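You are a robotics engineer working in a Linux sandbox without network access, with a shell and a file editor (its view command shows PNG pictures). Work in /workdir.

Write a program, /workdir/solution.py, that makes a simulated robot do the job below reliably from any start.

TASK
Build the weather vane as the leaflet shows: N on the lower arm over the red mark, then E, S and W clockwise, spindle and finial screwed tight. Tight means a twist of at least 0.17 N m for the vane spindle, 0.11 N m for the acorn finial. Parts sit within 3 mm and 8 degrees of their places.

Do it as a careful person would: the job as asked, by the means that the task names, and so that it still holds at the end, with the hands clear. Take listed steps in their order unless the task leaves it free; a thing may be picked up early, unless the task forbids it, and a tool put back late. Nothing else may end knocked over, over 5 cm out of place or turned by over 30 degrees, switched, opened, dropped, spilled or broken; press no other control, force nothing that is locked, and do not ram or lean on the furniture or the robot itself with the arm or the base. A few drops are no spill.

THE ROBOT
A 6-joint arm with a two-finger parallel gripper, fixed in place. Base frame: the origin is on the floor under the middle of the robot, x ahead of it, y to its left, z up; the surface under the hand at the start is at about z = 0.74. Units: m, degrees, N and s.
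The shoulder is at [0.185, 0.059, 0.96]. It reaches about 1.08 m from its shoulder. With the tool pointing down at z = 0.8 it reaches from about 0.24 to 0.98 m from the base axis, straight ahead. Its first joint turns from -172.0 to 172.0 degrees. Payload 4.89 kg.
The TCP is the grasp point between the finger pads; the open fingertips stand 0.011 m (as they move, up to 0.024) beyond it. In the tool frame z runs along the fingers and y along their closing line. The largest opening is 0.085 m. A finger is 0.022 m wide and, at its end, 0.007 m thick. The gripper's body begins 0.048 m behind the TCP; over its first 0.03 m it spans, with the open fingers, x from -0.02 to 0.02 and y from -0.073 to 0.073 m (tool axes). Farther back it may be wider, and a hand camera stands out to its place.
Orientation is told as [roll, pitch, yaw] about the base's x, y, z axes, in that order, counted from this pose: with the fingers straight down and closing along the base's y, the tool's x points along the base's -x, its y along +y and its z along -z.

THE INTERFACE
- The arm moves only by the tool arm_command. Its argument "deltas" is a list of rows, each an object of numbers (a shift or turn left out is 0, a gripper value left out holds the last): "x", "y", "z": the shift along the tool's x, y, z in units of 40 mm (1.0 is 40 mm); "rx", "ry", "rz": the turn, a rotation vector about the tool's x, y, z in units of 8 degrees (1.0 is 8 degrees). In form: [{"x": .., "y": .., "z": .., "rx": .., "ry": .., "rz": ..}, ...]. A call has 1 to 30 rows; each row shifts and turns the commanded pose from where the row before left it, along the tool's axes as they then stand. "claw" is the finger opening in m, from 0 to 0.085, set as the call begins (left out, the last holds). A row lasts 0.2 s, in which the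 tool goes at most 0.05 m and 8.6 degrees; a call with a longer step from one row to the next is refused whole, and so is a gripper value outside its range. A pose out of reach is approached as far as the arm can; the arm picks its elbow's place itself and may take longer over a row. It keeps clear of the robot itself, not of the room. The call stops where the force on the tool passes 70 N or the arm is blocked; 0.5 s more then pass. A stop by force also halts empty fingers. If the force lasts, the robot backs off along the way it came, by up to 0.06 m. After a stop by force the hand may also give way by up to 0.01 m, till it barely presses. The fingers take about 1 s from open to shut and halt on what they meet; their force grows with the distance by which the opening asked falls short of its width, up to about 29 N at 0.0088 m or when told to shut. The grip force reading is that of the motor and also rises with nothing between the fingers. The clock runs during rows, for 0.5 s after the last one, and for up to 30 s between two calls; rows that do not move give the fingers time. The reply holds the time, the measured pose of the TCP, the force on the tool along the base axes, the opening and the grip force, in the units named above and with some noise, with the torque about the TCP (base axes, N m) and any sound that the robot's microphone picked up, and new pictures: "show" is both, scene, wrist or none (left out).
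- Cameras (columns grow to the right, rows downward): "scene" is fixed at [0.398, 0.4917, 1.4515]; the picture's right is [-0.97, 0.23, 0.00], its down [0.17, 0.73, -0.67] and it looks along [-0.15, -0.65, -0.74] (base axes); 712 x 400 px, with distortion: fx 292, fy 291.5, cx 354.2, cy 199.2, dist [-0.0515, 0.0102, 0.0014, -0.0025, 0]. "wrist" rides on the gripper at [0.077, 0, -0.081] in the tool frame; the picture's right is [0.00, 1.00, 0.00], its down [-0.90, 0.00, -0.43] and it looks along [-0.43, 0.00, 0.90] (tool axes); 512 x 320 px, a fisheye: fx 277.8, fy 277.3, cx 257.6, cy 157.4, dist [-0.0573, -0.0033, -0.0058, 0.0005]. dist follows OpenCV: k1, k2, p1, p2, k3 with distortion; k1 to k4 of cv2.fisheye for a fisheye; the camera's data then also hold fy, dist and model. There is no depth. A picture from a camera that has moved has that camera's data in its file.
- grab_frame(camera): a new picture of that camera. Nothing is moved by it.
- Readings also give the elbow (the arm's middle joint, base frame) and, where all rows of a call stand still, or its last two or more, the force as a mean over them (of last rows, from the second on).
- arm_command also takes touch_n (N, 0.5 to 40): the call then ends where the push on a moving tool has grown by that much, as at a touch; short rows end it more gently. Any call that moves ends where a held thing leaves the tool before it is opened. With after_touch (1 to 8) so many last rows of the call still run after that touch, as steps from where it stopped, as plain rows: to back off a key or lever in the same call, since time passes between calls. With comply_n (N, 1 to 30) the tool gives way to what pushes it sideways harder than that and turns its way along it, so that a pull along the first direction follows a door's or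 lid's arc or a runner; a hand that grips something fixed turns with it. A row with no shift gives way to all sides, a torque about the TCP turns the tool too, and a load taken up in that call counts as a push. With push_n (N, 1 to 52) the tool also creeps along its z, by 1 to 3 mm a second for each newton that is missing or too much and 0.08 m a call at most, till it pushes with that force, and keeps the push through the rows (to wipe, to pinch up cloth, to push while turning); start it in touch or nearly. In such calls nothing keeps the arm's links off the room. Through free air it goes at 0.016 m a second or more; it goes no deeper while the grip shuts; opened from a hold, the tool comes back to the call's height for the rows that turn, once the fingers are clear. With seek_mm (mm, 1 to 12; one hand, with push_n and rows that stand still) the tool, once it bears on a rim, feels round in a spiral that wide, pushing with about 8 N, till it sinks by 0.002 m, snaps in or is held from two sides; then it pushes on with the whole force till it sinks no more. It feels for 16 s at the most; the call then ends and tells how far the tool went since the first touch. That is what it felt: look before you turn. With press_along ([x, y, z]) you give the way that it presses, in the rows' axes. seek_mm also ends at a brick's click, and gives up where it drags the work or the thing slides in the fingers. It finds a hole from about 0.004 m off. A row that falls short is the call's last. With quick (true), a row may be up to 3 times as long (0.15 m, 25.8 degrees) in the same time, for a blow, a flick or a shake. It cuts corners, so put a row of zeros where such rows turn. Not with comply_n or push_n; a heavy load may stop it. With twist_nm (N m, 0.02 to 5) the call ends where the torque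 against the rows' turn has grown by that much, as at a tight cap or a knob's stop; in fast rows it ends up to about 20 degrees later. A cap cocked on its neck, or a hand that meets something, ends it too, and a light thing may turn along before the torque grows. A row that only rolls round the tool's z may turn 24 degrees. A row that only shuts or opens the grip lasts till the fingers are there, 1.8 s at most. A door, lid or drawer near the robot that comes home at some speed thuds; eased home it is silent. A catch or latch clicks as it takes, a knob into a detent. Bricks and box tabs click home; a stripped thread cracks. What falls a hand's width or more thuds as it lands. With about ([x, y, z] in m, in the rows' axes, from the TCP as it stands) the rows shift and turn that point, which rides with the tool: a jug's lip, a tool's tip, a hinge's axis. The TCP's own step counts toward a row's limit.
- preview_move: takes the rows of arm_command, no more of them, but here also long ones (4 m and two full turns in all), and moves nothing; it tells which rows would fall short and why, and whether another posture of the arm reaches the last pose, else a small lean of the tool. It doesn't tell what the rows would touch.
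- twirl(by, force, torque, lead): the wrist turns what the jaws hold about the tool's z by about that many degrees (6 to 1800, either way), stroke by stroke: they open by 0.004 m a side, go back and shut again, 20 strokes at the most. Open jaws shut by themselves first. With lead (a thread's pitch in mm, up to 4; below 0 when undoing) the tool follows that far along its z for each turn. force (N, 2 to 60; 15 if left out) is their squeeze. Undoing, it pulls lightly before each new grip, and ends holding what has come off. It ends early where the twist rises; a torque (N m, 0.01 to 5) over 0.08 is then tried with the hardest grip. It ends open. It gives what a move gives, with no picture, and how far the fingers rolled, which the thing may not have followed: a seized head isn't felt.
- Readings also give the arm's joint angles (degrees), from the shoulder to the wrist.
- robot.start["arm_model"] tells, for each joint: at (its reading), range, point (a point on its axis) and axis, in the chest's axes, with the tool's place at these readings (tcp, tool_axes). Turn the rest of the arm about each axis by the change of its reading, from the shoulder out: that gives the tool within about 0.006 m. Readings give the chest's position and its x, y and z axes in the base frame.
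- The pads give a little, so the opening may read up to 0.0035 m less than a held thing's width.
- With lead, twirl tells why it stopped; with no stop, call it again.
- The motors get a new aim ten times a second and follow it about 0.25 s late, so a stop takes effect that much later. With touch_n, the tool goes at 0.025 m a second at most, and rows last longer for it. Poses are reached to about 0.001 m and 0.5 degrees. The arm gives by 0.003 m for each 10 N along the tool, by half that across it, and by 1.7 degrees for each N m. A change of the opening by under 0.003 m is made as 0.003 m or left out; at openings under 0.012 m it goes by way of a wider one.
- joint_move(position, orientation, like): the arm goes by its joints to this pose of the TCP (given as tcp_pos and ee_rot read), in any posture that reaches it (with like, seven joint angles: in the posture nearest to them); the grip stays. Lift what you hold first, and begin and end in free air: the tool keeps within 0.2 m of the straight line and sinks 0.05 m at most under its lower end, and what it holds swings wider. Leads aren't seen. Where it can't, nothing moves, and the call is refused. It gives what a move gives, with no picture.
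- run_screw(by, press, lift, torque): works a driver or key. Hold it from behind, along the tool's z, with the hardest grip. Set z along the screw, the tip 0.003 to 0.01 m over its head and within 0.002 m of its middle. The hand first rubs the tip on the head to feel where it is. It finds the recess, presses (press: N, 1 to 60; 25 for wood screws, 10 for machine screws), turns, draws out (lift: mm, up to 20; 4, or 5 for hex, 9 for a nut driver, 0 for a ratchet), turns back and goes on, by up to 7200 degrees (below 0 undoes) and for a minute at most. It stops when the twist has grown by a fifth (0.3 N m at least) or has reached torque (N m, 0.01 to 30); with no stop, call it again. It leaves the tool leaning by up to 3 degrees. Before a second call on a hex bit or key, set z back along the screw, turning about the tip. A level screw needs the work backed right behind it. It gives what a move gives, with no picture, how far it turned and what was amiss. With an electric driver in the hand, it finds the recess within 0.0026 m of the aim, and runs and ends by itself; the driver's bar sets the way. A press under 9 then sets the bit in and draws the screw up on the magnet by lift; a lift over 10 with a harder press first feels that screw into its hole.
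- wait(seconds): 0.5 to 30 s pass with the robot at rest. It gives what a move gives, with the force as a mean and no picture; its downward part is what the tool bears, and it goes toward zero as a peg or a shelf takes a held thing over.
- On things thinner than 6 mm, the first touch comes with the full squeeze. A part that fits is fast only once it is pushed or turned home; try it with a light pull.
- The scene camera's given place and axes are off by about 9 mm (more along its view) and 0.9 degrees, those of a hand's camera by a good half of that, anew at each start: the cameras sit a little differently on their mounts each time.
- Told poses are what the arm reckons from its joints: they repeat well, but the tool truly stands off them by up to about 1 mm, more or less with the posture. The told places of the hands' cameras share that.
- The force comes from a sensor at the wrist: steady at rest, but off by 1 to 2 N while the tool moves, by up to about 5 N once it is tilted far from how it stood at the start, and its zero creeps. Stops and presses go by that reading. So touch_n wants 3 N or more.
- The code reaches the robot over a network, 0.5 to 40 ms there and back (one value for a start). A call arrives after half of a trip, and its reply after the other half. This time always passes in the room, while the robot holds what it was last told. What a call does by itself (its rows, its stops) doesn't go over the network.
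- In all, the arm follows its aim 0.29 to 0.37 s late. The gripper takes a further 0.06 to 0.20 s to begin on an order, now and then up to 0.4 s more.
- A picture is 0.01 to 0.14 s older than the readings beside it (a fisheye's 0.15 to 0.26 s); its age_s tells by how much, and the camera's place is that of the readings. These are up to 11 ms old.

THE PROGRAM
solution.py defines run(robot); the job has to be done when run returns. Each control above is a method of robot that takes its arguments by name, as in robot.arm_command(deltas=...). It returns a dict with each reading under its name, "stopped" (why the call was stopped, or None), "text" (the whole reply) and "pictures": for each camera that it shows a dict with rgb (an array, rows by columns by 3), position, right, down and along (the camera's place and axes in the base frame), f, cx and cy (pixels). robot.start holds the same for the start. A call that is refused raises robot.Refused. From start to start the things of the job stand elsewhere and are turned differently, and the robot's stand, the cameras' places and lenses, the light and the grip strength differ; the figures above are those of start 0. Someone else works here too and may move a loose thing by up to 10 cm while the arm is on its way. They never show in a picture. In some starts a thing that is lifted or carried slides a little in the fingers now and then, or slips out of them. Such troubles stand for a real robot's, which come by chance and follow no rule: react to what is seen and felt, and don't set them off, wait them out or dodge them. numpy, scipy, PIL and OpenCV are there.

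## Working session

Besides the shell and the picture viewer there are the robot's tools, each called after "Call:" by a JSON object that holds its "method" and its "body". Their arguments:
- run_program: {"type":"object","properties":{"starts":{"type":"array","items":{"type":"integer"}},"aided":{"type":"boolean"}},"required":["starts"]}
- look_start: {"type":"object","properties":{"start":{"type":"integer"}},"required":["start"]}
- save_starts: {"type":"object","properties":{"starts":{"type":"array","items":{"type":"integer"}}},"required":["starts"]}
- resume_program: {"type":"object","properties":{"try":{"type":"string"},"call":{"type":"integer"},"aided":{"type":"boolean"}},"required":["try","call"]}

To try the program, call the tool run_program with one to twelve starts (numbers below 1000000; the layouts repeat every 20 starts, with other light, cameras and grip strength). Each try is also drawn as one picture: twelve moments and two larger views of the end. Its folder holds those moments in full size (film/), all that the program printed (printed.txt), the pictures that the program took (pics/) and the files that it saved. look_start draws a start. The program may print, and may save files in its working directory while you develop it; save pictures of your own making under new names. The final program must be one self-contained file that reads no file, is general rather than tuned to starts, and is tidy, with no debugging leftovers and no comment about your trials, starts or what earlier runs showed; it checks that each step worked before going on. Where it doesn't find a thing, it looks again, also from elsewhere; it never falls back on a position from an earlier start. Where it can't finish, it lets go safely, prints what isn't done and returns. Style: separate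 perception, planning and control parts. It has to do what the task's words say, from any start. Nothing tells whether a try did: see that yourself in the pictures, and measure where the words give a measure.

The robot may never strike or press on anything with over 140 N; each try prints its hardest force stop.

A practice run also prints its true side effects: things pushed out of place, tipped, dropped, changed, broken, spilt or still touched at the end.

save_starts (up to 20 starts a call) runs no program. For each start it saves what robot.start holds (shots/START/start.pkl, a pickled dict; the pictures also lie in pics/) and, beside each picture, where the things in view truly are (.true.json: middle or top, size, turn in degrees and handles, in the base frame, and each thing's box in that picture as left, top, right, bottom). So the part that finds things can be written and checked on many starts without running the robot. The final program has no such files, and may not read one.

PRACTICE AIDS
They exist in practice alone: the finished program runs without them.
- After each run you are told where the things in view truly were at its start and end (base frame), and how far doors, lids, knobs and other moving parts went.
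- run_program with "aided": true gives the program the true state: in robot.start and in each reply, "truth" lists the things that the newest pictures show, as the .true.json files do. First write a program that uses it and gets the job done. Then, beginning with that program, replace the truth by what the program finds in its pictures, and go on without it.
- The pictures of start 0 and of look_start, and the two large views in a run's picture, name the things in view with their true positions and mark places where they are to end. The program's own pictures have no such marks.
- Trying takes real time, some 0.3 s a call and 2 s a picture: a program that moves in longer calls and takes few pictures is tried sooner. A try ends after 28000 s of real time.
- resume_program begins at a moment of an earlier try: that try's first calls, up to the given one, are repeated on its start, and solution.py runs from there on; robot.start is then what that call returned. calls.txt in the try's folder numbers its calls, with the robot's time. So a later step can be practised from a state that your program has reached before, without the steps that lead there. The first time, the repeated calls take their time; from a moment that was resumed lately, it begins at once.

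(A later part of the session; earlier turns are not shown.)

View /workdir/pics/a.png

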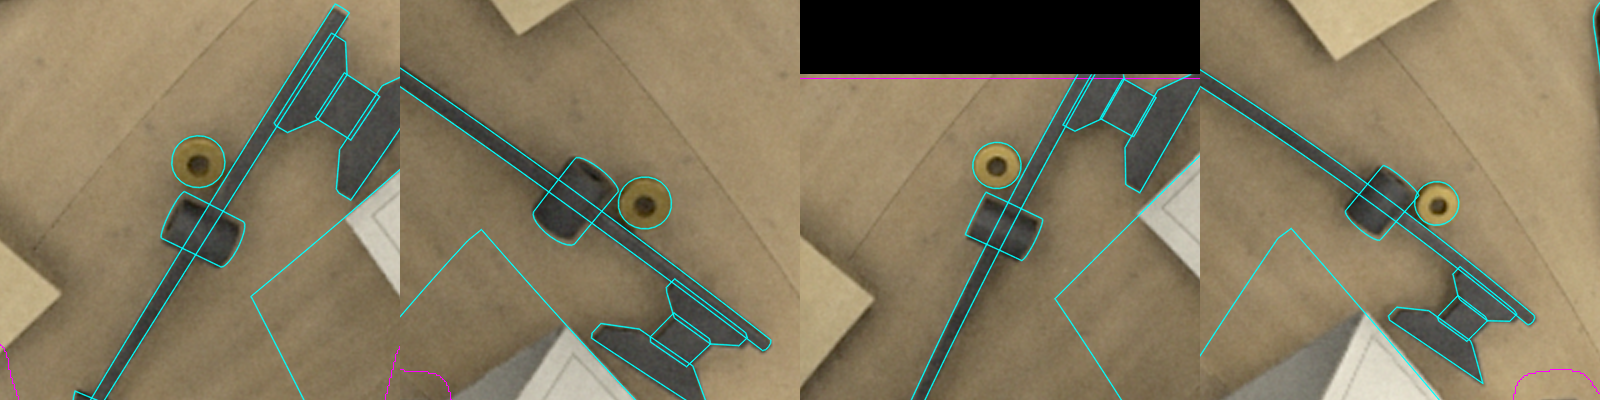

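```bash
cd /workdir; ls; wc -l src/*; cat build.sh; cat src/a_base.py src/b_kit.py src/c_camera.py
```

```text
build.sh
dev
pics
runs
sheet.py
shots
solution.py
src
start0
  107 src/a_base.py
  233 src/b_kit.py
   29 src/c_camera.py
  208 src/d_see.py
  232 src/e_find.py
   90 src/f_bench.py
  322 src/g_plan.py
  138 src/h_hand.py
  159 src/i_scout.py
  352 src/j_job.py
 1870 total
#!/bin/bash
cd /workdir; cat src/[a-z]_*.py > solution.py; for f in "$@"; do cat dev/$f.py >> solution.py; done; python -c "import ast;ast.parse(open('solution.py').read())"; wc -l solution.py
"""Builds the weather vane of the leaflet with a six-joint arm and its hand camera.

The file has five parts: geometry and the kit's shapes, perception, planning, control, and the job itself.
Lengths are in metres and angles in degrees; the kit's drawings are written in millimetres.
"""
from collections import Counter
from contextlib import suppress
from dataclasses import dataclass, replace
from functools import cached_property, lru_cache
from itertools import product

import cv2
import numpy as np
from scipy.spatial import ConvexHull, cKDTree
from scipy.spatial.transform import Rotation

# ======================================================================================================================
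# Geometry
# ======================================================================================================================

MM = 0.001
TABLE_Z = 0.74
X, Y, UP = np.eye(3)
FINGERS_DOWN = np.diag([-1.0, 1.0, -1.0])


def unit(v):
    return v / (np.linalg.norm(v, axis=-1, keepdims=True) + 1e-12)


def wrap(angle):
    return (angle + 180.0) % 360.0 - 180.0


def heading(angle):
    return np.array([np.cos(np.radians(angle)), np.sin(np.radians(angle)), 0.0])


def bearing(v):
    return float(np.degrees(np.arctan2(v[1], v[0])))


def angle_between(a, b):
    return float(np.degrees(np.arccos(np.clip(unit(a) @ unit(b), -1.0, 1.0))))


def turn(rotvec):
    """Rotation matrix of a rotation vector in degrees."""
    return cv2.Rodrigues(np.radians(np.asarray(rotvec, float)))[0]


def rotvec_of(rotation):
    return Rotation.from_matrix(rotation).as_rotvec(degrees=True)


def swing(a, b):
    """Rotation vector of the shortest turn from direction a to direction b."""
    return unit(np.cross(a, b)) * angle_between(a, b)


class Pose:
    """A rigid placement: position p and rotation matrix R."""

    def __init__(self, p=(0.0, 0.0, 0.0), R=None):
        self.p = np.array(p, float)
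        self.R = np.eye(3) if R is None else R

    def __mul__(self, other):
        return Pose(self.p + self.R @ other.p, self.R @ other.R)

    def __call__(self, points):
        return np.asarray(points) @ self.R.T + self.p

    def inverse(self):
        return Pose(-self.R.T @ self.p, self.R.T)

    def shifted(self, shift):
        return Pose(self.p + shift, self.R)

    def raised(self, height):
        return self.shifted(UP * height)

    def turned(self, rotvec, about=None):
        about = self.p if about is None else about
        R = turn(rotvec)
        return Pose(about + R @ (self.p - about), R @ self.R)

    def gap(self, other):
        """Distance and angle to another pose."""
        return float(np.linalg.norm(self.p - other.p)), float(np.linalg.norm(rotvec_of(self.R.T @ other.R)))

    @property
    def yaw(self):
        return bearing(self.R[:, 0])

    @property
    def lean(self):
        return angle_between(self.R[:, 2], UP)


def upright(p, yaw=0.0):
    return Pose(p, turn(UP * yaw))


def hand_rotation(yaw, tilt=0.0):
    """Fingers down, the camera behind them as seen along yaw; a positive tilt swings the fingers away from it."""
    return turn(UP * yaw) @ turn(Y * -tilt) @ FINGERS_DOWN


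# ======================================================================================================================
# The kit: every part is a set of convex pieces, with its origin at the bottom of its hole or tenon and z up as built
# ======================================================================================================================

def lathe(*profile, sides=24):
    """Solid of revolution through (radius, height) pairs."""
    return np.vstack([[heading(a) * r + UP * z for a in np.arange(sides) * 360 / sides] for r, z in profile]) * MM


def block(xs, ys, zs):
    return np.array(list(product(xs, ys, zs)), float) * MM


def plate(outline, thickness):
    """Upright plate with an outline in x and z."""
    return np.array([(x, y, z) for x, z in outline for y in (-thickness / 2, thickness / 2)], float) * MM


def ball(radius, height):
    heights = radius * np.sin(np.linspace(-1, 1, 11) * np.arcsin(height / 2 / radius))
    return lathe(*[(np.sqrt(radius ** 2 - z ** 2), z + height / 2) for z in heights])


def letter(*strokes):
    """A letter on its bar and tenon; each stroke is a convex outline in x and z."""
    return [block((-6, 6), (-3, 3), (0, 16)), block((-17, 17), (-3, 3), (16, 20))] + [plate(s, 6) for s in strokes]


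def bar(x0, x1, z0, z1):
    return list(product((x0, x1), (z0, z1)))


def slant(x0, z0, x1, z1, half):
    return [(x0 - half, z0), (x0 + half, z0), (x1 - half, z1), (x1 + half, z1)]


def bent(*spine):
    """Strokes, 6 mm wide, along a curved line."""
    spine = np.array(spine, float)
    side = unit(np.gradient(spine, axis=0))[:, ::-1] * (3, -3)
    return [np.vstack([spine[i:i + 2] + side[i:i + 2], spine[i:i + 2] - side[i:i + 2]]) for i in range(len(spine) - 1)]


def skin(piece, spacing):
    """Points that cover the surface of a convex piece about evenly."""
    points = []
    for a, b, c in piece[ConvexHull(piece).simplices]:
        n = int(max(np.linalg.norm(b - a), np.linalg.norm(c - a), np.linalg.norm(c - b)) / spacing * 2) + 1
        u, v = np.triu_indices(n + 1)
        points.append(a + np.outer(u, b - a) / n + np.outer(n - v, c - a) / n)
    points = np.vstack([piece] + points)
    return points[np.unique(np.round(points / spacing), axis=0, return_index=True)[1]]


@dataclass(frozen=True)
class Grip:
    """Where the pads take a part (mm): the point between them, their closing line, the width there, and how far the
    fingertips should reach past that point."""
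    point: tuple
    axis: tuple
    width: float
    depth: float


@dataclass(eq=False)
class Kind:
    """A sort of part. Its rests are the turns about its x axis in which it can lie on the table, its tips those from
    which it falls to a more upright rest. Its last pieces may be polished, and then mirror what is around them."""
    name: str
    tone: str
    pieces: list
    grips: tuple = ()
    rests: tuple = (0,)
    tips: tuple = ()
    round: bool = False
    polished: int = 0
    spacing: float = 3 * MM

    @cached_property
    def cloud(self):
        return np.vstack([skin(piece, self.spacing) for piece in self.pieces])

    @cached_property
    def corners(self):
        return np.vstack(self.pieces)

    @cached_property
    def middle(self):
        return (self.corners.min(0) + self.corners.max(0)) / 2

    @cached_property
    def radius(self):
        return float(np.linalg.norm(self.corners - self.middle, axis=1).max())

    def resting(self, rest, place=(0.0, 0.0), yaw=0.0):
        """The pose in which the part lies on the table with its middle over the place."""
        R = turn(UP * yaw) @ turn(X * rest)
        p = np.array([place[0], place[1], 0.0]) - R @ self.middle
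        p[2] = TABLE_Z - (self.corners @ R[2]).min()
        return Pose(p, R)


@dataclass(eq=False)
class Thing:
    kind: Kind
    pose: Pose

    @property
    def middle(self):
        return self.pose(self.kind.middle)

    @property
    def cloud(self):
        return self.pose(self.kind.cloud)

    @property
    def rest(self):
        """The rest of its kind that is nearest to how it lies."""
        return min(self.kind.rests, key=lambda rest: angle_between(turn(X * rest)[2], self.pose.R[2]))


def round_part(name, tone, pieces, grip, rests, tips=()):
    height, width, depth = grip
    return Kind(name, tone, pieces, (Grip((0, 0, height), Y, width, depth),), rests, tips, round=True)


def letter_part(name, pieces):
    return Kind(name, "brass", pieces, (Grip((0, 0, 48), Y, 6, 12), Grip((0, 0, 21), X, 34, 4)), (0, 90, -90))


PLATE = np.array([heading(quarter + a) * 14 + heading(quarter + 45) * 54 * np.sqrt(2) + UP * z
                  for quarter in (0, 90, 180, 270) for a in range(0, 91, 18) for z in (0, 12)]) * MM
FOOT = Kind("foot", "iron", [PLATE, lathe((7.8, 12), (7.8, 92)), block((-5.5, 5.5), (-5.5, 5.5), (92, 106)),
                             lathe((4, 106), (4, 125), sides=12)], spacing=4 * MM)
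MARK = Kind("red mark", "copper", [np.array([(x, y, z) for x, y in ((35, -15.5), (35, 15.5), (65, 0))
                                             for z in (12, 12.3)]) * MM])
SKIRT = round_part("iron skirt", "iron", [lathe((26, 0), (26, 6), (21, 10), (13, 15)), lathe((13, 15), (12.5, 22))],
                   (3.5, 52, 2.3), (0, 180, 130), (45, 130))
LARGE_BALL = round_part("large copper ball", "copper", [ball(24, 42)], (21, 48, 13), (0, 90))
COLLAR = round_part("wide brass collar", "brass", [lathe((12, 0), (14.5, 4), (14.5, 11), (12, 15))],
                    (7.5, 29, 6), (0, 90))
ARM = Kind("compass arm", "iron", [block((-94, 94), (-11, 11), (0, 8)), block((94, 116), (-8.5, 8.5), (0, 20)),
                                   block((-116, -94), (-8.5, 8.5), (0, 20))],
           (Grip((0, 0, 4), Y, 22, 2.8), Grip((0, 5, 4), UP, 8, 2)), (0, 90, 180), (50, 140))
WASHER = round_part("iron washer", "iron", [lathe((15.6, 0), (15.6, 8))], (4, 31, 2.8), (0,))
SPINDLE = Kind("spindle", "iron", [lathe((12, 0), (12, 30)), lathe((4, 30), (4, 98), sides=12),
                                   lathe((3, 98), (3, 107), sides=12)],
               (Grip((0, 0, 51), Y, 8, 11), Grip((0, 0, 20), Y, 24, 7)), (0, 90), round=True, polished=2)
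NORTH = letter_part("letter N", letter(bar(-17, -11, 20, 63), bar(11, 17, 20, 63), slant(13.3, 20, -13.3, 63, 3.7)))
EAST = letter_part("letter E", letter(bar(-17, -11, 20, 63), bar(-11, 17, 20, 26), bar(-11, 11.5, 38.5, 44.5),
                                      bar(-11, 17, 57, 63)))
SOUTH = letter_part("letter S", letter(*bent((12, 55), (7, 59), (0, 60), (-7, 59), (-12, 55.5), (-13, 50), (-10, 45),
                                             (10, 38), (13, 33), (12, 27), (7, 23.5), (0, 23), (-7, 24), (-12, 28))))
WEST = letter_part("letter W", letter(slant(-10.5, 20, -21.3, 63, 3.2), slant(-10.5, 20, 0, 54, 3.2),
                                      slant(10.5, 20, 0, 54, 3.2), slant(10.5, 20, 21.3, 63, 3.2)))
SMALL_BALL = round_part("small copper ball", "copper", [ball(16, 28)], (14, 32, 8), (0, 90))
RING = round_part("small brass ring", "brass", [lathe((8, 0), (10, 2.5), (10, 5.5), (8, 8))], (4, 20, 2.8), (0,))
ARROW = Kind("vane arrow", "iron",
             [lathe((10, 0), (10, 26)), lathe((3, -100), (3, 108), sides=10) @ turn(Y * 90).T + UP * 13 * MM,
              plate([(107, 1.5), (107, 24.5), (150, 13)], 4),
              plate([(-90, 15), (-50, 15), (-50, 20), (-60, 27), (-80, 27), (-90, 20)], 4),
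              plate(bar(-80, -60, 27, 42), 4), plate([(-84, 42), (-54, 42), (-40, 50), (-40, 56), (-107, 56)], 4)],
             (Grip((0, 0, 16), Y, 20, 10), Grip((0, 0, 23), X, 20, 3)), (0, 90, -90))
FINIAL = round_part("acorn finial", "brass",
                    [lathe((8, 0), (9, 1.5), (9, 4), (7, 10)),
                     lathe((7, 10), (10, 13), (11.6, 16.5), (12, 20), (11, 24), (8.5, 28.5), (5.5, 32.5)),
                     lathe((5.5, 32.5), (0.7, 41))], (19.5, 24, 7), (0, 83))
LETTERS = (NORTH, SOUTH, EAST, WEST)
RACK = Kind("letter rack", "pale", [block((-140, 140), (-30, 30), (0, 24))], spacing=4 * MM)
RACK_SLOTS = [Pose((x * MM, 0, 9 * MM)) for x in (-105, -35, 35, 105)]
FIXTURES = (RACK,
            Kind("peg block", "pale", [block((-50, 50), (-30, 30), (0, 12)), lathe((4, 12), (4, 32), sides=8)]),
            Kind("cradle", "pale", [block((54, 66), (-50, 50), (0, 12)), block((-66, -54), (-50, 50), (0, 12)),
                                    block((-54, 54), (-12, 12), (0, 4))]))
LEAFLET = Kind("leaflet", "white", [np.array([(x, y + s * 0.47, 15 + s * 0.883) for x in (-210, 210)
                                              for y in (0, 8) for s in (0, 300)]) * MM], spacing=10 * MM)

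# The gripper in the tool frame, as boxes (low corner, high corner).
EYE = Pose((0.077, 0.0, -0.081), np.array([(0, 1, 0), (-0.9026, 0, -0.4305), (-0.4305, 0, 0.9026)]).T)
MAX_OPENING = 0.085


def fingertip(opening):
    """How far the fingertips stand beyond the TCP."""
    return float(np.interp(opening / MM, (0, 12, 25, 40, 55, 70, 85), (23.8, 24.4, 24, 22.4, 19.6, 15.9, 10.5))) * MM


def finger_boxes(opening):
    inner, tip = opening / 2 / MM, fingertip(opening) / MM
    right = np.array([((-11, inner, tip - 12), (11, inner + 7.5, tip)),
                      ((-11, inner, tip - 38), (11, inner + 13, tip - 12)),
                      ((-14, inner + 2, tip - 52), (14, inner + 26, tip - 37)),
                      ((-20, inner + 8, -60), (20, inner * 0.6 + 46, tip - 50))]) * MM
    left = right * (1, -1, 1)
    return np.sort(np.vstack([right, left]), axis=1)


def hand_boxes(opening):
    span = 63 + 10 * opening / MAX_OPENING
    body = np.array([((-20, -span, -78), (20, span, -48)), ((-38, -44, -150), (38, 44, -78)),
                     ((-46, -46, -300), (46, 46, -150)), ((55, -22, -120), (108, 22, -66))]) * MM
    return np.vstack([finger_boxes(opening), body])


@dataclass(frozen=True)
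class Step:
    """One part of the leaflet (mm over the table): the height of its seat, the height at which it meets its post or
    socket, where it stands and how it is turned against the red mark, and for a screw the twist that is tight."""
    kind: Kind
    seat: float
    entry: float
    place: tuple = (0, 0)
    yaw: float = 0.0
    tight: float = 0.0

    def thing(self, foot):
        return Thing(self.kind, foot * upright(np.array([*self.place, self.seat]) * MM, self.yaw))

    def goals(self, foot):
        """All poses of the part that look the same."""
        pose = self.thing(foot).pose
        spacing = 15 if self.kind.round else 180 if self.kind is ARM else 360
        return [pose.turned(UP * spin) for spin in range(0, 360, spacing)]


STEPS = (Step(SKIRT, 12, 125), Step(LARGE_BALL, 34, 125), Step(COLLAR, 76, 125),
         Step(ARM, 92, 125), Step(ARM, 100, 125, yaw=90), Step(WASHER, 108, 125), Step(SPINDLE, 116, 125, tight=0.17),
         Step(NORTH, 97, 112, (105, 0)), Step(SOUTH, 97, 112, (-105, 0)),
         Step(EAST, 105, 120, (0, -105), 90), Step(WEST, 105, 120, (0, 105), 90),
         Step(SMALL_BALL, 146, 223), Step(RING, 174, 223), Step(ARROW, 182, 223), Step(RING, 208, 223),
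         Step(FINIAL, 216, 223, tight=0.11))


# ======================================================================================================================
# Perception
# ======================================================================================================================

class Camera:
    """The hand's fisheye as it stood for one picture."""

    def __init__(self, picture):
        u, _, v = np.linalg.svd(np.array([picture["right"], picture["down"], picture["along"]], float).T)
        self.told = self.pose = Pose(picture["position"], u @ v)
        self.focal = np.array([picture["f"], picture["fy"]], float)
        self.middle = np.array([picture["cx"], picture["cy"]], float)
        self.dist = np.array(picture["dist"], float)

    def correct(self, mount):
        """Applies the mount's error: a shift and a rotation vector in the camera's own axes."""
        self.pose = self.told * Pose(mount[:3], turn(mount[3:]))

    def project(self, points):
        return self.project_local((np.asarray(points) - self.pose.p) @ self.pose.R)

    def project_local(self, q):
        radius = np.hypot(q[..., 0], q[..., 1]) + 1e-12
        angle = np.minimum(np.arctan2(radius, q[..., 2]), 1.25)
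        a2, k = angle * angle, self.dist
        scale = angle * (1 + a2 * (k[0] + a2 * (k[1] + a2 * (k[2] + a2 * k[3])))) / radius
        return q[..., :2] * scale[..., None] * self.focal + self.middle
```

```bash
cd /workdir; cat src/d_see.py src/e_find.py
```

```text
def ramp(values, low, high):
    return np.clip((values - low) / (high - low), 0.0, 1.0)


def sample(image, pixels):
    """Bilinear values of an image at an array of (column, row) pairs; zero outside it."""
    flat = np.asarray(pixels, np.float32).reshape(-1, 2)
    padded = np.zeros((len(flat) // 1024 + 1, 1024, 2), np.float32)
    padded.reshape(-1, 2)[:len(flat)] = flat
    values = cv2.remap(image, padded, None, cv2.INTER_LINEAR)
    return values.reshape(-1, *image.shape[2:])[:len(flat)].reshape(np.shape(pixels)[:-1] + image.shape[2:])


def disc(radius):
    return cv2.getStructuringElement(cv2.MORPH_ELLIPSE, (2 * radius + 1, 2 * radius + 1))


def contours(camera, pieces, pose, step=3.0):
    """For each convex piece the points of its outline, about step pixels apart: in the room and in the picture."""
    view = unit(pose(np.vstack(pieces).mean(0)) - camera.pose.p)
    frame = turn(swing(UP, view))
    loops = []
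    for piece in pieces:
        corners = pose(piece)
        local = (corners - camera.pose.p) @ frame
        flat = local[:, :2] / np.maximum(local[:, 2:], 1e-3)
        order = cv2.convexHull(np.float32(flat * 1000), returnPoints=False)[:, 0]
        order = np.append(order, order[0])
        length = np.append(0, np.cumsum(np.linalg.norm(np.diff(camera.project(corners[order]), axis=0), axis=1)))
        marks = np.union1d(length, np.arange(0, length[-1], step))
        points = np.stack([np.interp(marks, length, corners[order, i]) for i in range(3)], axis=1)
        loops.append((points, camera.project(points)))
    return loops


def paint(shape, loops):
    mask = np.zeros(shape, np.uint8)
    for _, pixels in loops:
        cv2.fillPoly(mask, [np.int32(np.round(pixels * 16))], 1, shift=4)
    return mask


class Picture:
    """A picture of the hand camera, with its colours told against the table's wood."""

    def __init__(self, data, tool, opening, load=None):
        self.camera = Camera(data)
        self.rgb = np.array(data["rgb"], np.uint8)
        self.shape = self.rgb.shape[:2]
        self.tool, self.opening, self.load = tool, opening, load

    def mount(self, error, margin):
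        """Takes on the camera's calibration and marks the pixels that the hand leaves free."""
        self.camera.correct(error)
        rows, columns = np.indices(self.shape)
        in_lens = np.hypot(columns - self.camera.middle[0], rows - self.camera.middle[1]) < 0.92 * self.camera.focal[0]
        boxes = [np.array(list(product(*box.T))) for box in finger_boxes(self.opening)]
        hidden = paint(self.shape, [contours(self.camera, [box], self.tool, 12)[0] for box in boxes])
        hidden = cv2.dilate(hidden, disc(margin)) | self.covered_by([self.load] if self.load else [], 8)
        self.free = np.uint8(in_lens & (hidden == 0))
        self.free[[0, 1, -2, -1]] = self.free[:, [0, 1, -2, -1]] = 0

    def covered_by(self, things, margin=1):
        loops = [loop for t in things if self.faces(t) for loop in contours(self.camera, t.kind.pieces, t.pose, 12)]
        return cv2.dilate(paint(self.shape, loops), disc(margin))

    def faces(self, thing):
        ray = thing.middle - self.camera.pose.p
        spread = np.degrees(np.arctan2(thing.kind.radius, np.linalg.norm(ray)))
        return angle_between(ray, self.camera.pose.R[:, 2]) < 55 + spread

    def develop(self, wood):
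        """Makes, for each material, a map of how much a pixel is of it (tones) and one that drops at its rim (edges)."""
        smooth = cv2.GaussianBlur(np.float32(self.rgb), (0, 0), 0.7)
        for _ in range(2):
            r, g, b = np.moveaxis(smooth / wood, 2, 0)
            level = (r + g) / 2 + 6
            yellow, red = ((r + g) / 2 - b) / level, (r - g) / level
            like_wood = (abs(yellow) < 0.13) & (abs(red) < 0.08) & (level > 30) & (self.free > 0)
            fine = smooth[like_wood & (smooth[..., 0] < 245)]
            if len(fine) > 5000:
                wood = np.float32(np.median(fine / fine[:, 1:2], axis=0))
        light = local_mean(r, like_wood)
        for _ in range(2):
            light = local_mean(r, like_wood & (r > 0.8 * light) & (r < 1.15 * light))
        shade = r / light
        copper = ramp(red - 0.3 * np.maximum(yellow, 0), 0.08, 0.2)
        brass = ramp(yellow, 0.12, 0.28) * (1 - copper)
        grey = ramp(-yellow, 0.12, 0.28)
        iron = np.maximum(ramp(-shade, -0.8, -0.55), grey * ramp(-shade, -1.0, -0.85)) * (1 - brass) * (1 - copper)
        pale = ramp(np.maximum(r, b) / light, 1.09, 1.19) * (1 - brass) * (1 - copper)
        tones = {"iron": iron, "brass": brass, "copper": copper, "pale": pale, "wood": like_wood,
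                 "white": grey * ramp(shade, 0.6, 0.85)}
        r, g, b = np.moveaxis(cv2.GaussianBlur(np.float32(self.rgb), (0, 0), 0.6) / wood / light[..., None], 2, 0)
        edges = {"iron": 0.35 * b - r, "brass": (r + g) / 2 - b, "copper": r - g, "white": b - r, "pale": g,
                 "dark": -0.3 * np.log((r + g + b) / 3 + 0.06)}
        self.tones = {name: np.uint8(values * 255.0) for name, values in tones.items()}
        self.edges = {name: np.int16(np.clip(values, -30, 30) * 1000) for name, values in edges.items()}
        return wood

    def tone(self, name):
        return self.tones[name] * np.float32(1 / 255)

    def edge(self, name, pixels):
        return sample(self.edges[name], pixels) * np.float32(0.001)


def local_mean(values, chosen):
    """Smooth mean of the chosen pixels, carried on over the gaps between them."""
    small = cv2.resize(np.dstack([values * chosen, chosen]).astype(np.float32), None, fx=0.25, fy=0.25,
                       interpolation=cv2.INTER_AREA)
    both = cv2.GaussianBlur(small, (0, 0), 3) + 0.02 * cv2.GaussianBlur(small, (0, 0), 12) + (1e-4, 1e-6)
    return cv2.resize(np.float32(both[..., 0] / both[..., 1]), values.shape[::-1], interpolation=cv2.INTER_LINEAR)


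def wood_colour(pictures):
    """The table's colour, with green as one: the warm share of what the pictures show, short of brass and copper."""
    colours = np.vstack([cv2.blur(np.float32(p.rgb), (5, 5))[::4, ::4][p.free[::4, ::4] > 0] for p in pictures])
    colours = colours[(colours[:, 1] > 25) & (colours[:, 0] < 245)]
    warmth = colours[:, 0] / (colours[:, 2] + 1)
    colours = colours[(warmth > np.percentile(warmth, 78)) & (warmth < np.percentile(warmth, 94))]
    return np.float32(np.median(colours / colours[:, 1:2], axis=0))


def edge_offsets(picture, thing, reach, free):
    """Where the picture's edges lie against a thing's outline.

    Gives for each outline point: its place, the outward pixels per metre that it moves, the edge's outward offset in
    pixels, the edge's strength (0 to 1) and the length of outline that the point stands for."""
    camera = picture.camera
    loops = contours(camera, thing.kind.pieces, thing.pose)
    solid = np.float32(paint(picture.shape, loops))
    points = np.vstack([(p[1:] + p[:-1]) / 2 for p, _ in loops])
    steps = np.vstack([np.diff(uv, axis=0) for _, uv in loops])
    normal = unit(steps[:, ::-1] * (1, -1))
    pixels = camera.project(points)
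    seen = (sample(solid, pixels + 2.2 * normal) < 0.3) & (sample(free, pixels + 2 * normal) > 0.99) \
        & (sample(free, pixels - 2 * normal) > 0.99)
    points, steps, normal, pixels = points[seen], steps[seen], normal[seen], pixels[seen]
    offsets = np.arange(-reach - 1.5, reach + 1.6, 0.5)
    across = pixels[:, None] + offsets[:, None] * normal[:, None]
    sideways = unit(steps)[:, None] * 0.8
    profile = sum(picture.edge(thing.kind.tone, across + k * sideways) for k in (-1, 0, 1)) / 3
    drop = (profile[:, :-4] - profile[:, 4:]) * (sample(free, across[:, 2:-2]) > 0.5)
    best = 1 + np.argmax((drop * np.exp(-0.5 * (offsets[2:-2] / reach) ** 2))[:, 1:-1], axis=1)
    before, peak, after = (drop[np.arange(len(best)), best + k] for k in (-1, 0, 1))
    fraction = np.clip(0.5 * (before - after) / np.minimum(before - 2 * peak + after, -1e-6), -1, 1)
    offset = offsets[2:-2][best] + 0.5 * fraction
    slope = np.stack([((camera.project(points + axis * 1e-4) - pixels) * normal).sum(1) / 1e-4 for axis in np.eye(3)], 1)
    return points, slope, offset, ramp(peak, 0.03, 0.12), np.linalg.norm(steps, axis=1) / 3


def robust_step(jacobian, offset, weight, scale, prior_offset, prior_sigma):
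    """Least-squares step that fits the offsets, heeds the priors and pays little attention to strays."""
    step = np.zeros(jacobian.shape[1])
    for spread in (3 * scale, 1.5 * scale, scale, scale):
        w = weight / (1 + ((offset - jacobian @ step) / spread) ** 2) ** 2
        step = np.linalg.solve(jacobian.T * w @ jacobian + np.diag(prior_sigma ** -2.0),
                               jacobian.T * w @ offset + prior_offset / prior_sigma ** 2)
    return step


def fit(thing, pictures, slack, reaches=(6, 3, 2), masks=None):
    """Moves a thing so that its outline meets the edges in the pictures.

    slack holds how far it may be expected to shift along x, y, z and turn about them. Gives the moved thing and the
    share of its visible outline that lies on an edge."""
    masks = masks or [p.free for p in pictures]
    slack = np.array(slack, float) + 1e-7
    moved, total, support = Thing(thing.kind, thing.pose), np.zeros(6), 0.0
    for reach in reaches:
        found = [edge_offsets(p, moved, reach, m) for p, m in zip(pictures, masks) if p.faces(moved)]
        if sum(len(f[0]) for f in found) < 6:
            return moved, 0.0
        points, slope, offset, strength, length = (np.concatenate(part) for part in zip(*found))
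        weight = strength * length
        jacobian = np.hstack([slope, np.radians(np.cross(points - moved.middle, slope)), np.ones((len(offset), 1))])
        step = robust_step(jacobian, offset, weight, 0.4 + reach / 4, np.append(-total, 0), np.append(slack, 0.1))
        moved = Thing(thing.kind, moved.pose.turned(step[3:6], moved.middle).shifted(step[:3]))
        total += step[:6]
        support = float(np.mean((abs(offset - jacobian @ step) < 1) & (weight > 0)))
    return moved, support


def calibrate(foot, pictures):
    """Finds how the camera sits on its mount, together with the foot's pose, from pictures of the foot."""
    error = np.zeros(6)
    sigma = np.array([0.006] * 3 + [0.8] * 3 + [0.02, 0.02, 0.0007, 5.0, 0.3, 0.3])
    for reach in (22, 16, 10, 6, 4, 3, 2, 2):
        rows = []
        for picture in pictures:
            picture.mount(error, 10)
            eye = picture.camera.pose
            for column, kind in enumerate((FOOT, MARK)):
                points, slope, offset, strength, length = edge_offsets(picture, Thing(kind, foot), reach, picture.free)
                local = slope @ eye.R
                rows.append(np.column_stack([-local, -np.radians(np.cross((points - eye.p) @ eye.R, local)), slope,
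                                             np.radians(np.cross(points - foot.p, slope)[:, 2]),
                                             np.tile(np.eye(2)[column], (len(offset), 1)), offset, strength * length]))
        rows = np.vstack(rows)
        prior = np.concatenate([-error, [0, 0, TABLE_Z - foot.p[2], 0, 0, 0]])
        step = robust_step(rows[:, :12], rows[:, 12], rows[:, 13], 0.3 + reach / 5, prior, sigma)
        error += step[:6]
        foot = foot.turned(UP * step[9]).shifted(step[6:9])
    misfit = abs(rows[:, 12] - rows[:, :12] @ step)[rows[:, 13] > 0.3]
    return error, foot, float(np.median(misfit))


class Map:
    """A patch of the table seen from above: the pictures' tones, laid on level planes and averaged."""

    def __init__(self, pictures, masks, corners, cell):
        self.pictures, self.masks, self.cell = pictures, masks, cell
        self.low = np.min(corners, axis=0)[:2]
        self.shape = tuple(np.int32(np.ptp(corners, axis=0)[:2] / cell / 4 + 1) * 4)
        self.layers = {}

    def places(self, cells):
        return self.low + np.asarray(cells) * self.cell

    def layer(self, tone, height):
        """The tone's mean at a height over the table; one half where nothing was seen."""
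        if (tone, height) not in self.layers:
            coarse = self.places(np.moveaxis(np.indices(np.array(self.shape) // 4), 0, 2) * 4 + 1.5)
            points = np.dstack([coarse, np.full(coarse.shape[:2], TABLE_Z + height)])
            total, weights = np.full(self.shape, 0.005, np.float32), np.full(self.shape, 0.01, np.float32)
            for picture, mask in zip(self.pictures, self.masks):
                nearness = (0.4 / np.linalg.norm(points - picture.camera.pose.p, axis=2)) ** 4
                pixels = cv2.resize(np.float32(picture.camera.project(points)), self.shape[::-1])
                weight = cv2.remap(mask, pixels, None, cv2.INTER_LINEAR) * cv2.resize(nearness, self.shape[::-1])
                total += weight * cv2.remap(picture.tone(tone), pixels, None, cv2.INTER_LINEAR)
                weights += weight
            self.layers[tone, height] = total / weights
        return self.layers[tone, height]

    def from_front(self, places, yaw):
        """Whether a board at these places would turn its face to the robot and to the cameras."""
        eye = np.mean([picture.camera.pose.p[:2] for picture in self.pictures], axis=0)
        return np.minimum(unit(places) @ heading(yaw + 90)[:2], unit(places - eye) @ heading(yaw + 90)[:2]) > 0.3

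    def matches(self, kind, rest, table, count):
        """The resting poses on the table whose probes meet the tones best."""
        anchor, offsets, heights, weights = probes(kind, rest, self.cell)
        levels, level_of = np.unique(heights, return_inverse=True)
        border = int(np.linalg.norm(offsets, axis=1).max()) + 2
        layers = np.stack([self.layer(kind.tone, height) for height in levels])
        stride = 2 if kind.radius > 0.03 else 1
        seeds = np.argwhere(cv2.dilate(np.uint8(layers.max(0) > 0.55), disc(3))[::stride, ::stride]) * stride
        seeds = seeds[inside(table, self.places(seeds), 0.0)]
        if not len(seeds):
            return []
        layers = np.pad(layers, ((0, 0), (border, border), (border, border)), constant_values=0.5)
        step = np.clip(np.degrees(2 * self.cell / kind.radius), 2.5, 15)
        yaws = [0.0] if kind.round and rest % 180 == 0 else np.arange(0, 360, step)
        starts, scores = np.ravel_multi_index((0 * seeds[:, 0], *(seeds + border).T), layers.shape), []
        for yaw in yaws:
            cells = np.int32(np.round(offsets @ turn(UP * yaw)[:2, :2].T))
            steps = (level_of * layers.shape[1] + cells[:, 0]) * layers.shape[2] + cells[:, 1]
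            scores.append(layers.ravel()[starts[:, None] + steps] @ weights)
            if kind is LEAFLET:
                scores[-1] *= self.from_front(self.places(seeds), yaw)
        best, score, found = np.argmax(scores, axis=0), np.max(scores, axis=0), []
        while len(found) < count and score.max() > 0.12:
            i = np.argmax(score)
            place = self.places(seeds[i]) - turn(UP * yaws[best[i]])[:2, :2] @ anchor
            found.append((score[i], kind.resting(rest, place, yaws[best[i]])))
            score[np.linalg.norm(seeds - seeds[i], axis=1) * self.cell < 0.025] = 0
        return found


@lru_cache(maxsize=None)
def probes(kind, rest, cell):
    """Test points in and around a resting part: their anchor, offsets from it in cells, heights and weights."""
    pose, half = kind.resting(rest).raised(-TABLE_Z), int(kind.radius / cell) + 6
    clouds, sections = [pose(skin(piece, kind.spacing)) for piece in kind.pieces], []
    for height in np.array([4, 12, 22, 35, 50, 70, 95, 150, 210]) * MM:
        section = np.zeros((2 * half, 2 * half), np.uint8)
        for cloud in clouds:
            slab = cloud[abs(cloud[:, 2] - height) < max(kind.spacing, 3.5 * MM), 1::-1]
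            if len(slab):
                cv2.fillPoly(section, [cv2.convexHull(np.int32((slab / cell + half) * 16))], 1, shift=4)
        around = cv2.dilate(section, disc(4)) - cv2.dilate(section, disc(2))
        sections.append([np.insert(np.argwhere(mask) - float(half), 2, height, axis=1) for mask in (section, around)])
    solid, around = (np.vstack(part) for part in zip(*sections))
    solid, around = (part[np.linspace(0, len(part) - 1, 90, dtype=int)] for part in (solid, around))
    anchor = solid[np.argmin(np.hypot(solid[:, 0], solid[:, 1])), :2]
    both = np.vstack([solid, around])
    return anchor * cell, both[:, :2] - anchor, both[:, 2], np.repeat(np.float32([1, -1]) / 90, 90)


def inside(polygon, points, margin):
    """Which points lie at least a margin inside a convex polygon."""
    sides = ConvexHull(polygon).equations
    return (np.asarray(points)[..., :2] @ sides[:, :2].T + sides[:, 2]).max(axis=-1) < -margin


def find_table(pictures, start):
    """The outline of the wooden top that lies nearest to the hand's start."""
    top = Map(pictures, [p.free for p in pictures], [start[:2] - 1.1, start[:2] + 1.1], 4 * MM)
    wood = cv2.morphologyEx(np.uint8(top.layer("wood", 0.0) > 0.65), cv2.MORPH_OPEN, disc(6))
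    _, labels, stats, _ = cv2.connectedComponentsWithStats(wood)
    cells = np.argwhere((labels > 0) & (stats[labels, cv2.CC_STAT_AREA] * top.cell ** 2 > 0.08))
    if not len(cells):
        return None
    nearest = cells[np.argmin(np.linalg.norm(top.places(cells) - start[:2], axis=1))]
    return top.places(cv2.convexHull(np.int32(np.argwhere(labels == labels[tuple(nearest)])))[:, 0])


@dataclass
class Verdict:
    """The share of a thing that is in view, how much more of its tone lies within its outline than around it, the share of its
    outline that lies on edges, and how much of the pictures it accounts for."""
    in_view: float
    contrast: float
    support: float
    merit: float

    def bears_out(self, kind):
        return self.contrast > 0.28 and self.merit > 0 and (self.support > 0.45 or not kind.grips)


class Sighting:
    """What a set of pictures shows, as its things are accounted for one by one."""

    def __init__(self, pictures, table, known):
        self.pictures, self.table = pictures, table
        self.tops = [np.zeros(p.shape, np.uint8) for p in pictures]
        self.claims = [{"iron": 1 - paint(p.shape, [(None, p.camera.project(rim(table)))])} for p in pictures]
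        for thing in known:
            self.account_for(thing)

    def account_for(self, thing):
        for picture, top, claims in zip(self.pictures, self.tops, self.claims):
            if not picture.faces(thing):
                continue
            for loop in contours(picture.camera, thing.kind.pieces, thing.pose, 12):
                covered = cv2.dilate(paint(picture.shape, [loop]), disc(8 if thing.kind is LEAFLET else 2))
                np.maximum(top, covered * np.uint8(np.clip((loop[0][:, 2].max() - TABLE_Z) / MM, 0, 255)), out=top)
                claims[thing.kind.tone] = claims.get(thing.kind.tone, 0) | covered

    def mask(self, index, tone, height):
        """The pixels of a picture in which something new of that tone and at that height would show."""
        lower = self.tops[index] < int(np.clip((height - TABLE_Z) / MM, 1, 255))
        return self.pictures[index].free * lower * (self.claims[index].get(tone, 0) == 0)

    def best_views(self, thing, count=6):
        """The indices of the pictures that show most of a thing."""
        points, ranked = thing.cloud[::len(thing.kind.cloud) // 40 + 1], []
        for i, p in enumerate(self.pictures):
            share = sample(p.free, p.camera.project(points)).mean() if p.faces(thing) else 0.0
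            if share > 0.3:
                ranked.append((share / np.linalg.norm(thing.middle - p.camera.pose.p), i))
        return [i for _, i in sorted(ranked, reverse=True)[:count]]

    def judge(self, thing):
        """Weighs a thing against the pictures."""
        kind, sums, size = thing.kind, np.zeros(8), 0.0
        matt = Thing(replace(kind, pieces=kind.pieces[:len(kind.pieces) - kind.polished]), thing.pose)
        for i in self.best_views(thing):
            picture = self.pictures[i]
            mask, own = self.mask(i, kind.tone, thing.middle[2]), picture.tone(kind.tone)
            loops = contours(picture.camera, kind.pieces, thing.pose, 6)
            whole, solid = paint(picture.shape, loops), paint(picture.shape, loops[:len(matt.kind.pieces)]) > 0
            around = cv2.dilate(whole, disc(5)) > cv2.dilate(whole, disc(2))
            bare = np.maximum(picture.tone("wood"), self.claims[i].get("pale", 0))[solid]
            votes = mask[whole > 0] @ own[whole > 0] - mask[solid] @ ((1 - own[solid]) * (0.3 + 0.7 * bare))
            size += votes * (np.linalg.norm(thing.middle - picture.camera.pose.p) / picture.camera.focal[0]) ** 2
            _, _, offset, strength, length = edge_offsets(picture, matt, 3, mask)
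            sums += (mask[solid] @ own[solid], max(mask[solid].sum(), 0.4 * picture.free[solid].sum()),
                     mask[around] @ own[around], mask[around].sum(),
                     length @ (np.minimum(2 * strength, 1) * ramp(-abs(offset), -1.6, -0.8)), length.sum(),
                     mask[solid].sum(), solid.sum())
        within, around, support, in_view = sums[0::2] / np.maximum(sums[1::2], 1.0)
        return Verdict(in_view, within - around, support, size * (0.1 + support))

    def refine(self, thing, reaches=(5, 3, 2)):
        """Fits a loose thing to the edges; unless they show it raised or tipped, it is taken to rest on the table."""
        kind, views = thing.kind, self.best_views(thing)
        pictures, masks = [self.pictures[i] for i in views], [self.mask(i, kind.tone, thing.middle[2]) for i in views]
        if kind.grips:
            tipping = 6.0 if kind.radius > 0.1 else 0.0
            thing, _ = fit(thing, pictures, (0.01, 0.01, 0.008, tipping, tipping, 10.0), reaches, masks)
            reaches = reaches[-1:]
        level = Thing(kind, kind.resting(thing.rest, thing.middle, thing.pose.yaw))
        if np.median(abs(thing.cloud - level.cloud)[:, 2]) > 3 * MM and thing.middle[2] > level.middle[2]:
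            return thing
        return fit(level, pictures, (0.01, 0.01, 0, 0, 0, 10.0), reaches, masks)[0]

    def search(self, kinds, corners, hints=()):
        """Finds things of these kinds within a patch of the table, those first that account for most."""
        wanted, found, cell = list(kinds), [], 6 * MM if LEAFLET in kinds else 2 * MM
        while wanted:
            guesses, maps = [], {}
            for kind in dict.fromkeys(wanted):
                if kind.tone not in maps:
                    masks = [self.mask(i, kind.tone, TABLE_Z + 0.03) for i in range(len(self.pictures))]
                    maps[kind.tone] = Map(self.pictures, masks, corners, cell)
                matches = [m for rest in kind.rests for m in maps[kind.tone].matches(kind, rest, self.table, 7)]
                best = max((score for score, _ in matches), default=0.0)
                poses = [pose for score, pose in matches if score > 0.55 * best]
                poses += [hint.pose for hint in hints if hint.kind is kind or {kind, hint.kind} <= set(LETTERS)]
                if kind in LETTERS:
                    poses += [pose.turned(UP * 180, pose(kind.middle)) for pose in poses if pose.lean < 45]
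                guesses += [self.refine(Thing(kind, pose)) for pose in distinct(poses)]
            taken = self.choose(guesses, wanted)
            if not taken:
                break
            found += taken
        return found

    def choose(self, guesses, wanted):
        """Takes the best guesses in turn, and strikes their kinds off the wanted list."""
        ranked, taken = [(np.inf, guess) for guess in guesses], []
        while ranked:
            _, guess = ranked.pop()
            if guess.kind not in wanted:
                continue
            verdict = self.judge(guess)
            if not verdict.bears_out(guess.kind):
                continue
            if ranked and verdict.merit < ranked[-1][0]:
                ranked = sorted(ranked + [(verdict.merit, guess)], key=lambda entry: entry[0])
                continue
            taken.append(self.refine(guess, (3, 2)))
            wanted.remove(guess.kind)
            self.account_for(taken[-1])
        return taken


def distinct(poses):
    return [pose for i, pose in enumerate(poses)
            if not any(distance < 3 * MM and angle < 8 for distance, angle in map(pose.gap, poses[:i]))]


def rim(polygon):
    """Points along the table's outline."""
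    loop = np.vstack([np.linspace(a, b, 8) for a, b in zip(polygon, np.roll(polygon, -1, axis=0))])
    return np.insert(loop, 2, TABLE_Z, axis=1)
```

```bash
cd /workdir; cat src/f_bench.py
```

```text
class Bench:
    """What is known of the table: its outline, the things on it, and how far the vane is built."""

    def __init__(self):
        self.table, self.foot, self.facing = None, None, None
        self.fixed, self.loose, self.built = [], [], []

    def vane(self, steps=None):
        steps = self.built if steps is None else steps
        return [Thing(FOOT, self.foot)] + [step.thing(self.foot) for step in steps] if self.foot else []

    def things(self):
        return self.fixed + self.loose + self.vane()

    def missing(self, held=None):
        """The kinds of the parts that are neither built in nor seen to lie somewhere."""
        wanted = Counter(step.kind for step in STEPS if step not in self.built) + Counter(FIXTURES)
        return list((wanted - Counter(thing.kind for thing in self.loose + self.fixed + [held] * bool(held))).elements())

    def sighting(self, pictures, things):
        return Sighting(pictures, self.table, things + self.vane() + [Thing(MARK, self.foot)])

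    def find_foot(self, pictures):
        """Searches the whole table for the foot; the red mark tells which way it is turned."""
        leaflet = [thing for thing in self.fixed if thing.kind is LEAFLET]
        found = Sighting(pictures, self.table, leaflet).search([FOOT], self.table)
        if found:
            plain = Sighting(pictures, self.table, [])
            self.foot = max((found[0].pose.turned(UP * quarter) for quarter in (0, 90, 180, 270)),
                            key=lambda pose: plain.judge(Thing(MARK, pose)).contrast)
        return bool(found)

    def track_foot(self, pictures):
        """Fits the foot afresh; tells whether the pictures show it about where it was."""
        others = self.loose + self.vane()[1:]
        masks = [picture.free * (1 - picture.covered_by(others, 3)) for picture in pictures]
        foot, support = fit(Thing(FOOT, self.foot), pictures, (0.006, 0.006, 0, 0, 0, 4.0), (9, 5, 3, 2), masks)
        if support > 0.5:
            self.foot = foot.pose
        return support > 0.5

    def update(self, pictures, corners, doubted=()):
        """Finds anew the doubted things, those that the pictures deny and those that are missing."""
        sighting = self.sighting(pictures, [thing for thing in self.fixed if thing.kind is LEAFLET])
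        for things in (self.fixed, self.loose):
            hints = [Thing(NORTH, rack.pose * slot) for rack in self.fixed if rack.kind is RACK for slot in RACK_SLOTS]
            for thing in sorted(things, key=lambda t: -t.kind.radius):
                verdict = sighting.judge(thing)
                if thing in doubted or (verdict.in_view > 0.6 and verdict.contrast < 0.1):
                    things.remove(thing)
                    hints.append(thing)
                elif thing.kind is not LEAFLET:
                    sighting.account_for(thing)
            kinds = [kind for kind in self.missing() if (kind in FIXTURES) == (things is self.fixed)]
            things += map(self.faced, sighting.search(kinds, corners, hints))

    def last_look(self, thing, picture):
        """The small shift that a picture shows a part to have against its known pose, or None if it has moved."""
        sighting = self.sighting([picture], [other for other in self.fixed + self.loose if other is not thing])
        seen, _ = fit(thing, [picture], (0.003, 0.003, 0, 0, 0, 0.0 if thing.kind.round and not thing.rest else 2.0),
                      (7, 4, 2), [sighting.mask(0, thing.kind.tone, thing.middle[2])])
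        verdict = sighting.judge(seen)
        if verdict.in_view < 0.25:
            return Pose()
        if np.linalg.norm(seen.middle - thing.middle) < 4 * MM and verdict.contrast > 0.2 and verdict.support > 0.3:
            return seen.pose * thing.pose.inverse()
        return None

    def faced(self, thing):
        """The W looks alike from both sides; it is taken to face the way the other letters do."""
        if thing.kind in LETTERS and thing.pose.lean < 20:
            if thing.kind is not WEST:
                self.facing = thing.pose.yaw
            elif self.facing is not None and abs(wrap(thing.pose.yaw - self.facing)) > 90:
                return Thing(WEST, thing.pose.turned(UP * 180))
        return thing

    def seen_on_vane(self, step, pictures):
        """The part as the pictures show it at or above its seat, or None."""
        sighting = Sighting(pictures, self.table, [])
        expected = step.thing(self.foot)
        others = [other for other in self.vane([s for s in self.built if s != step]) if other.middle[2] > expected.middle[2]]
        masks = [picture.free * (1 - picture.covered_by(others, 2)) for picture in pictures]
        starts = [Thing(step.kind, expected.pose.raised(h * MM)) for h in np.arange(0, step.entry - step.seat + 6, 6)]
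        fits = [fit(start, pictures, (0.0015, 0.0015, 0.004, 0, 0, 6.0), (5, 3, 2), masks)[0] for start in starts]
        verdict, seen = max(((sighting.judge(thing), thing) for thing in fits), key=lambda pair: pair[0].merit)
        self.verdict = verdict
        return seen if verdict.contrast > 0.3 or verdict.support > 0.2 else None
```

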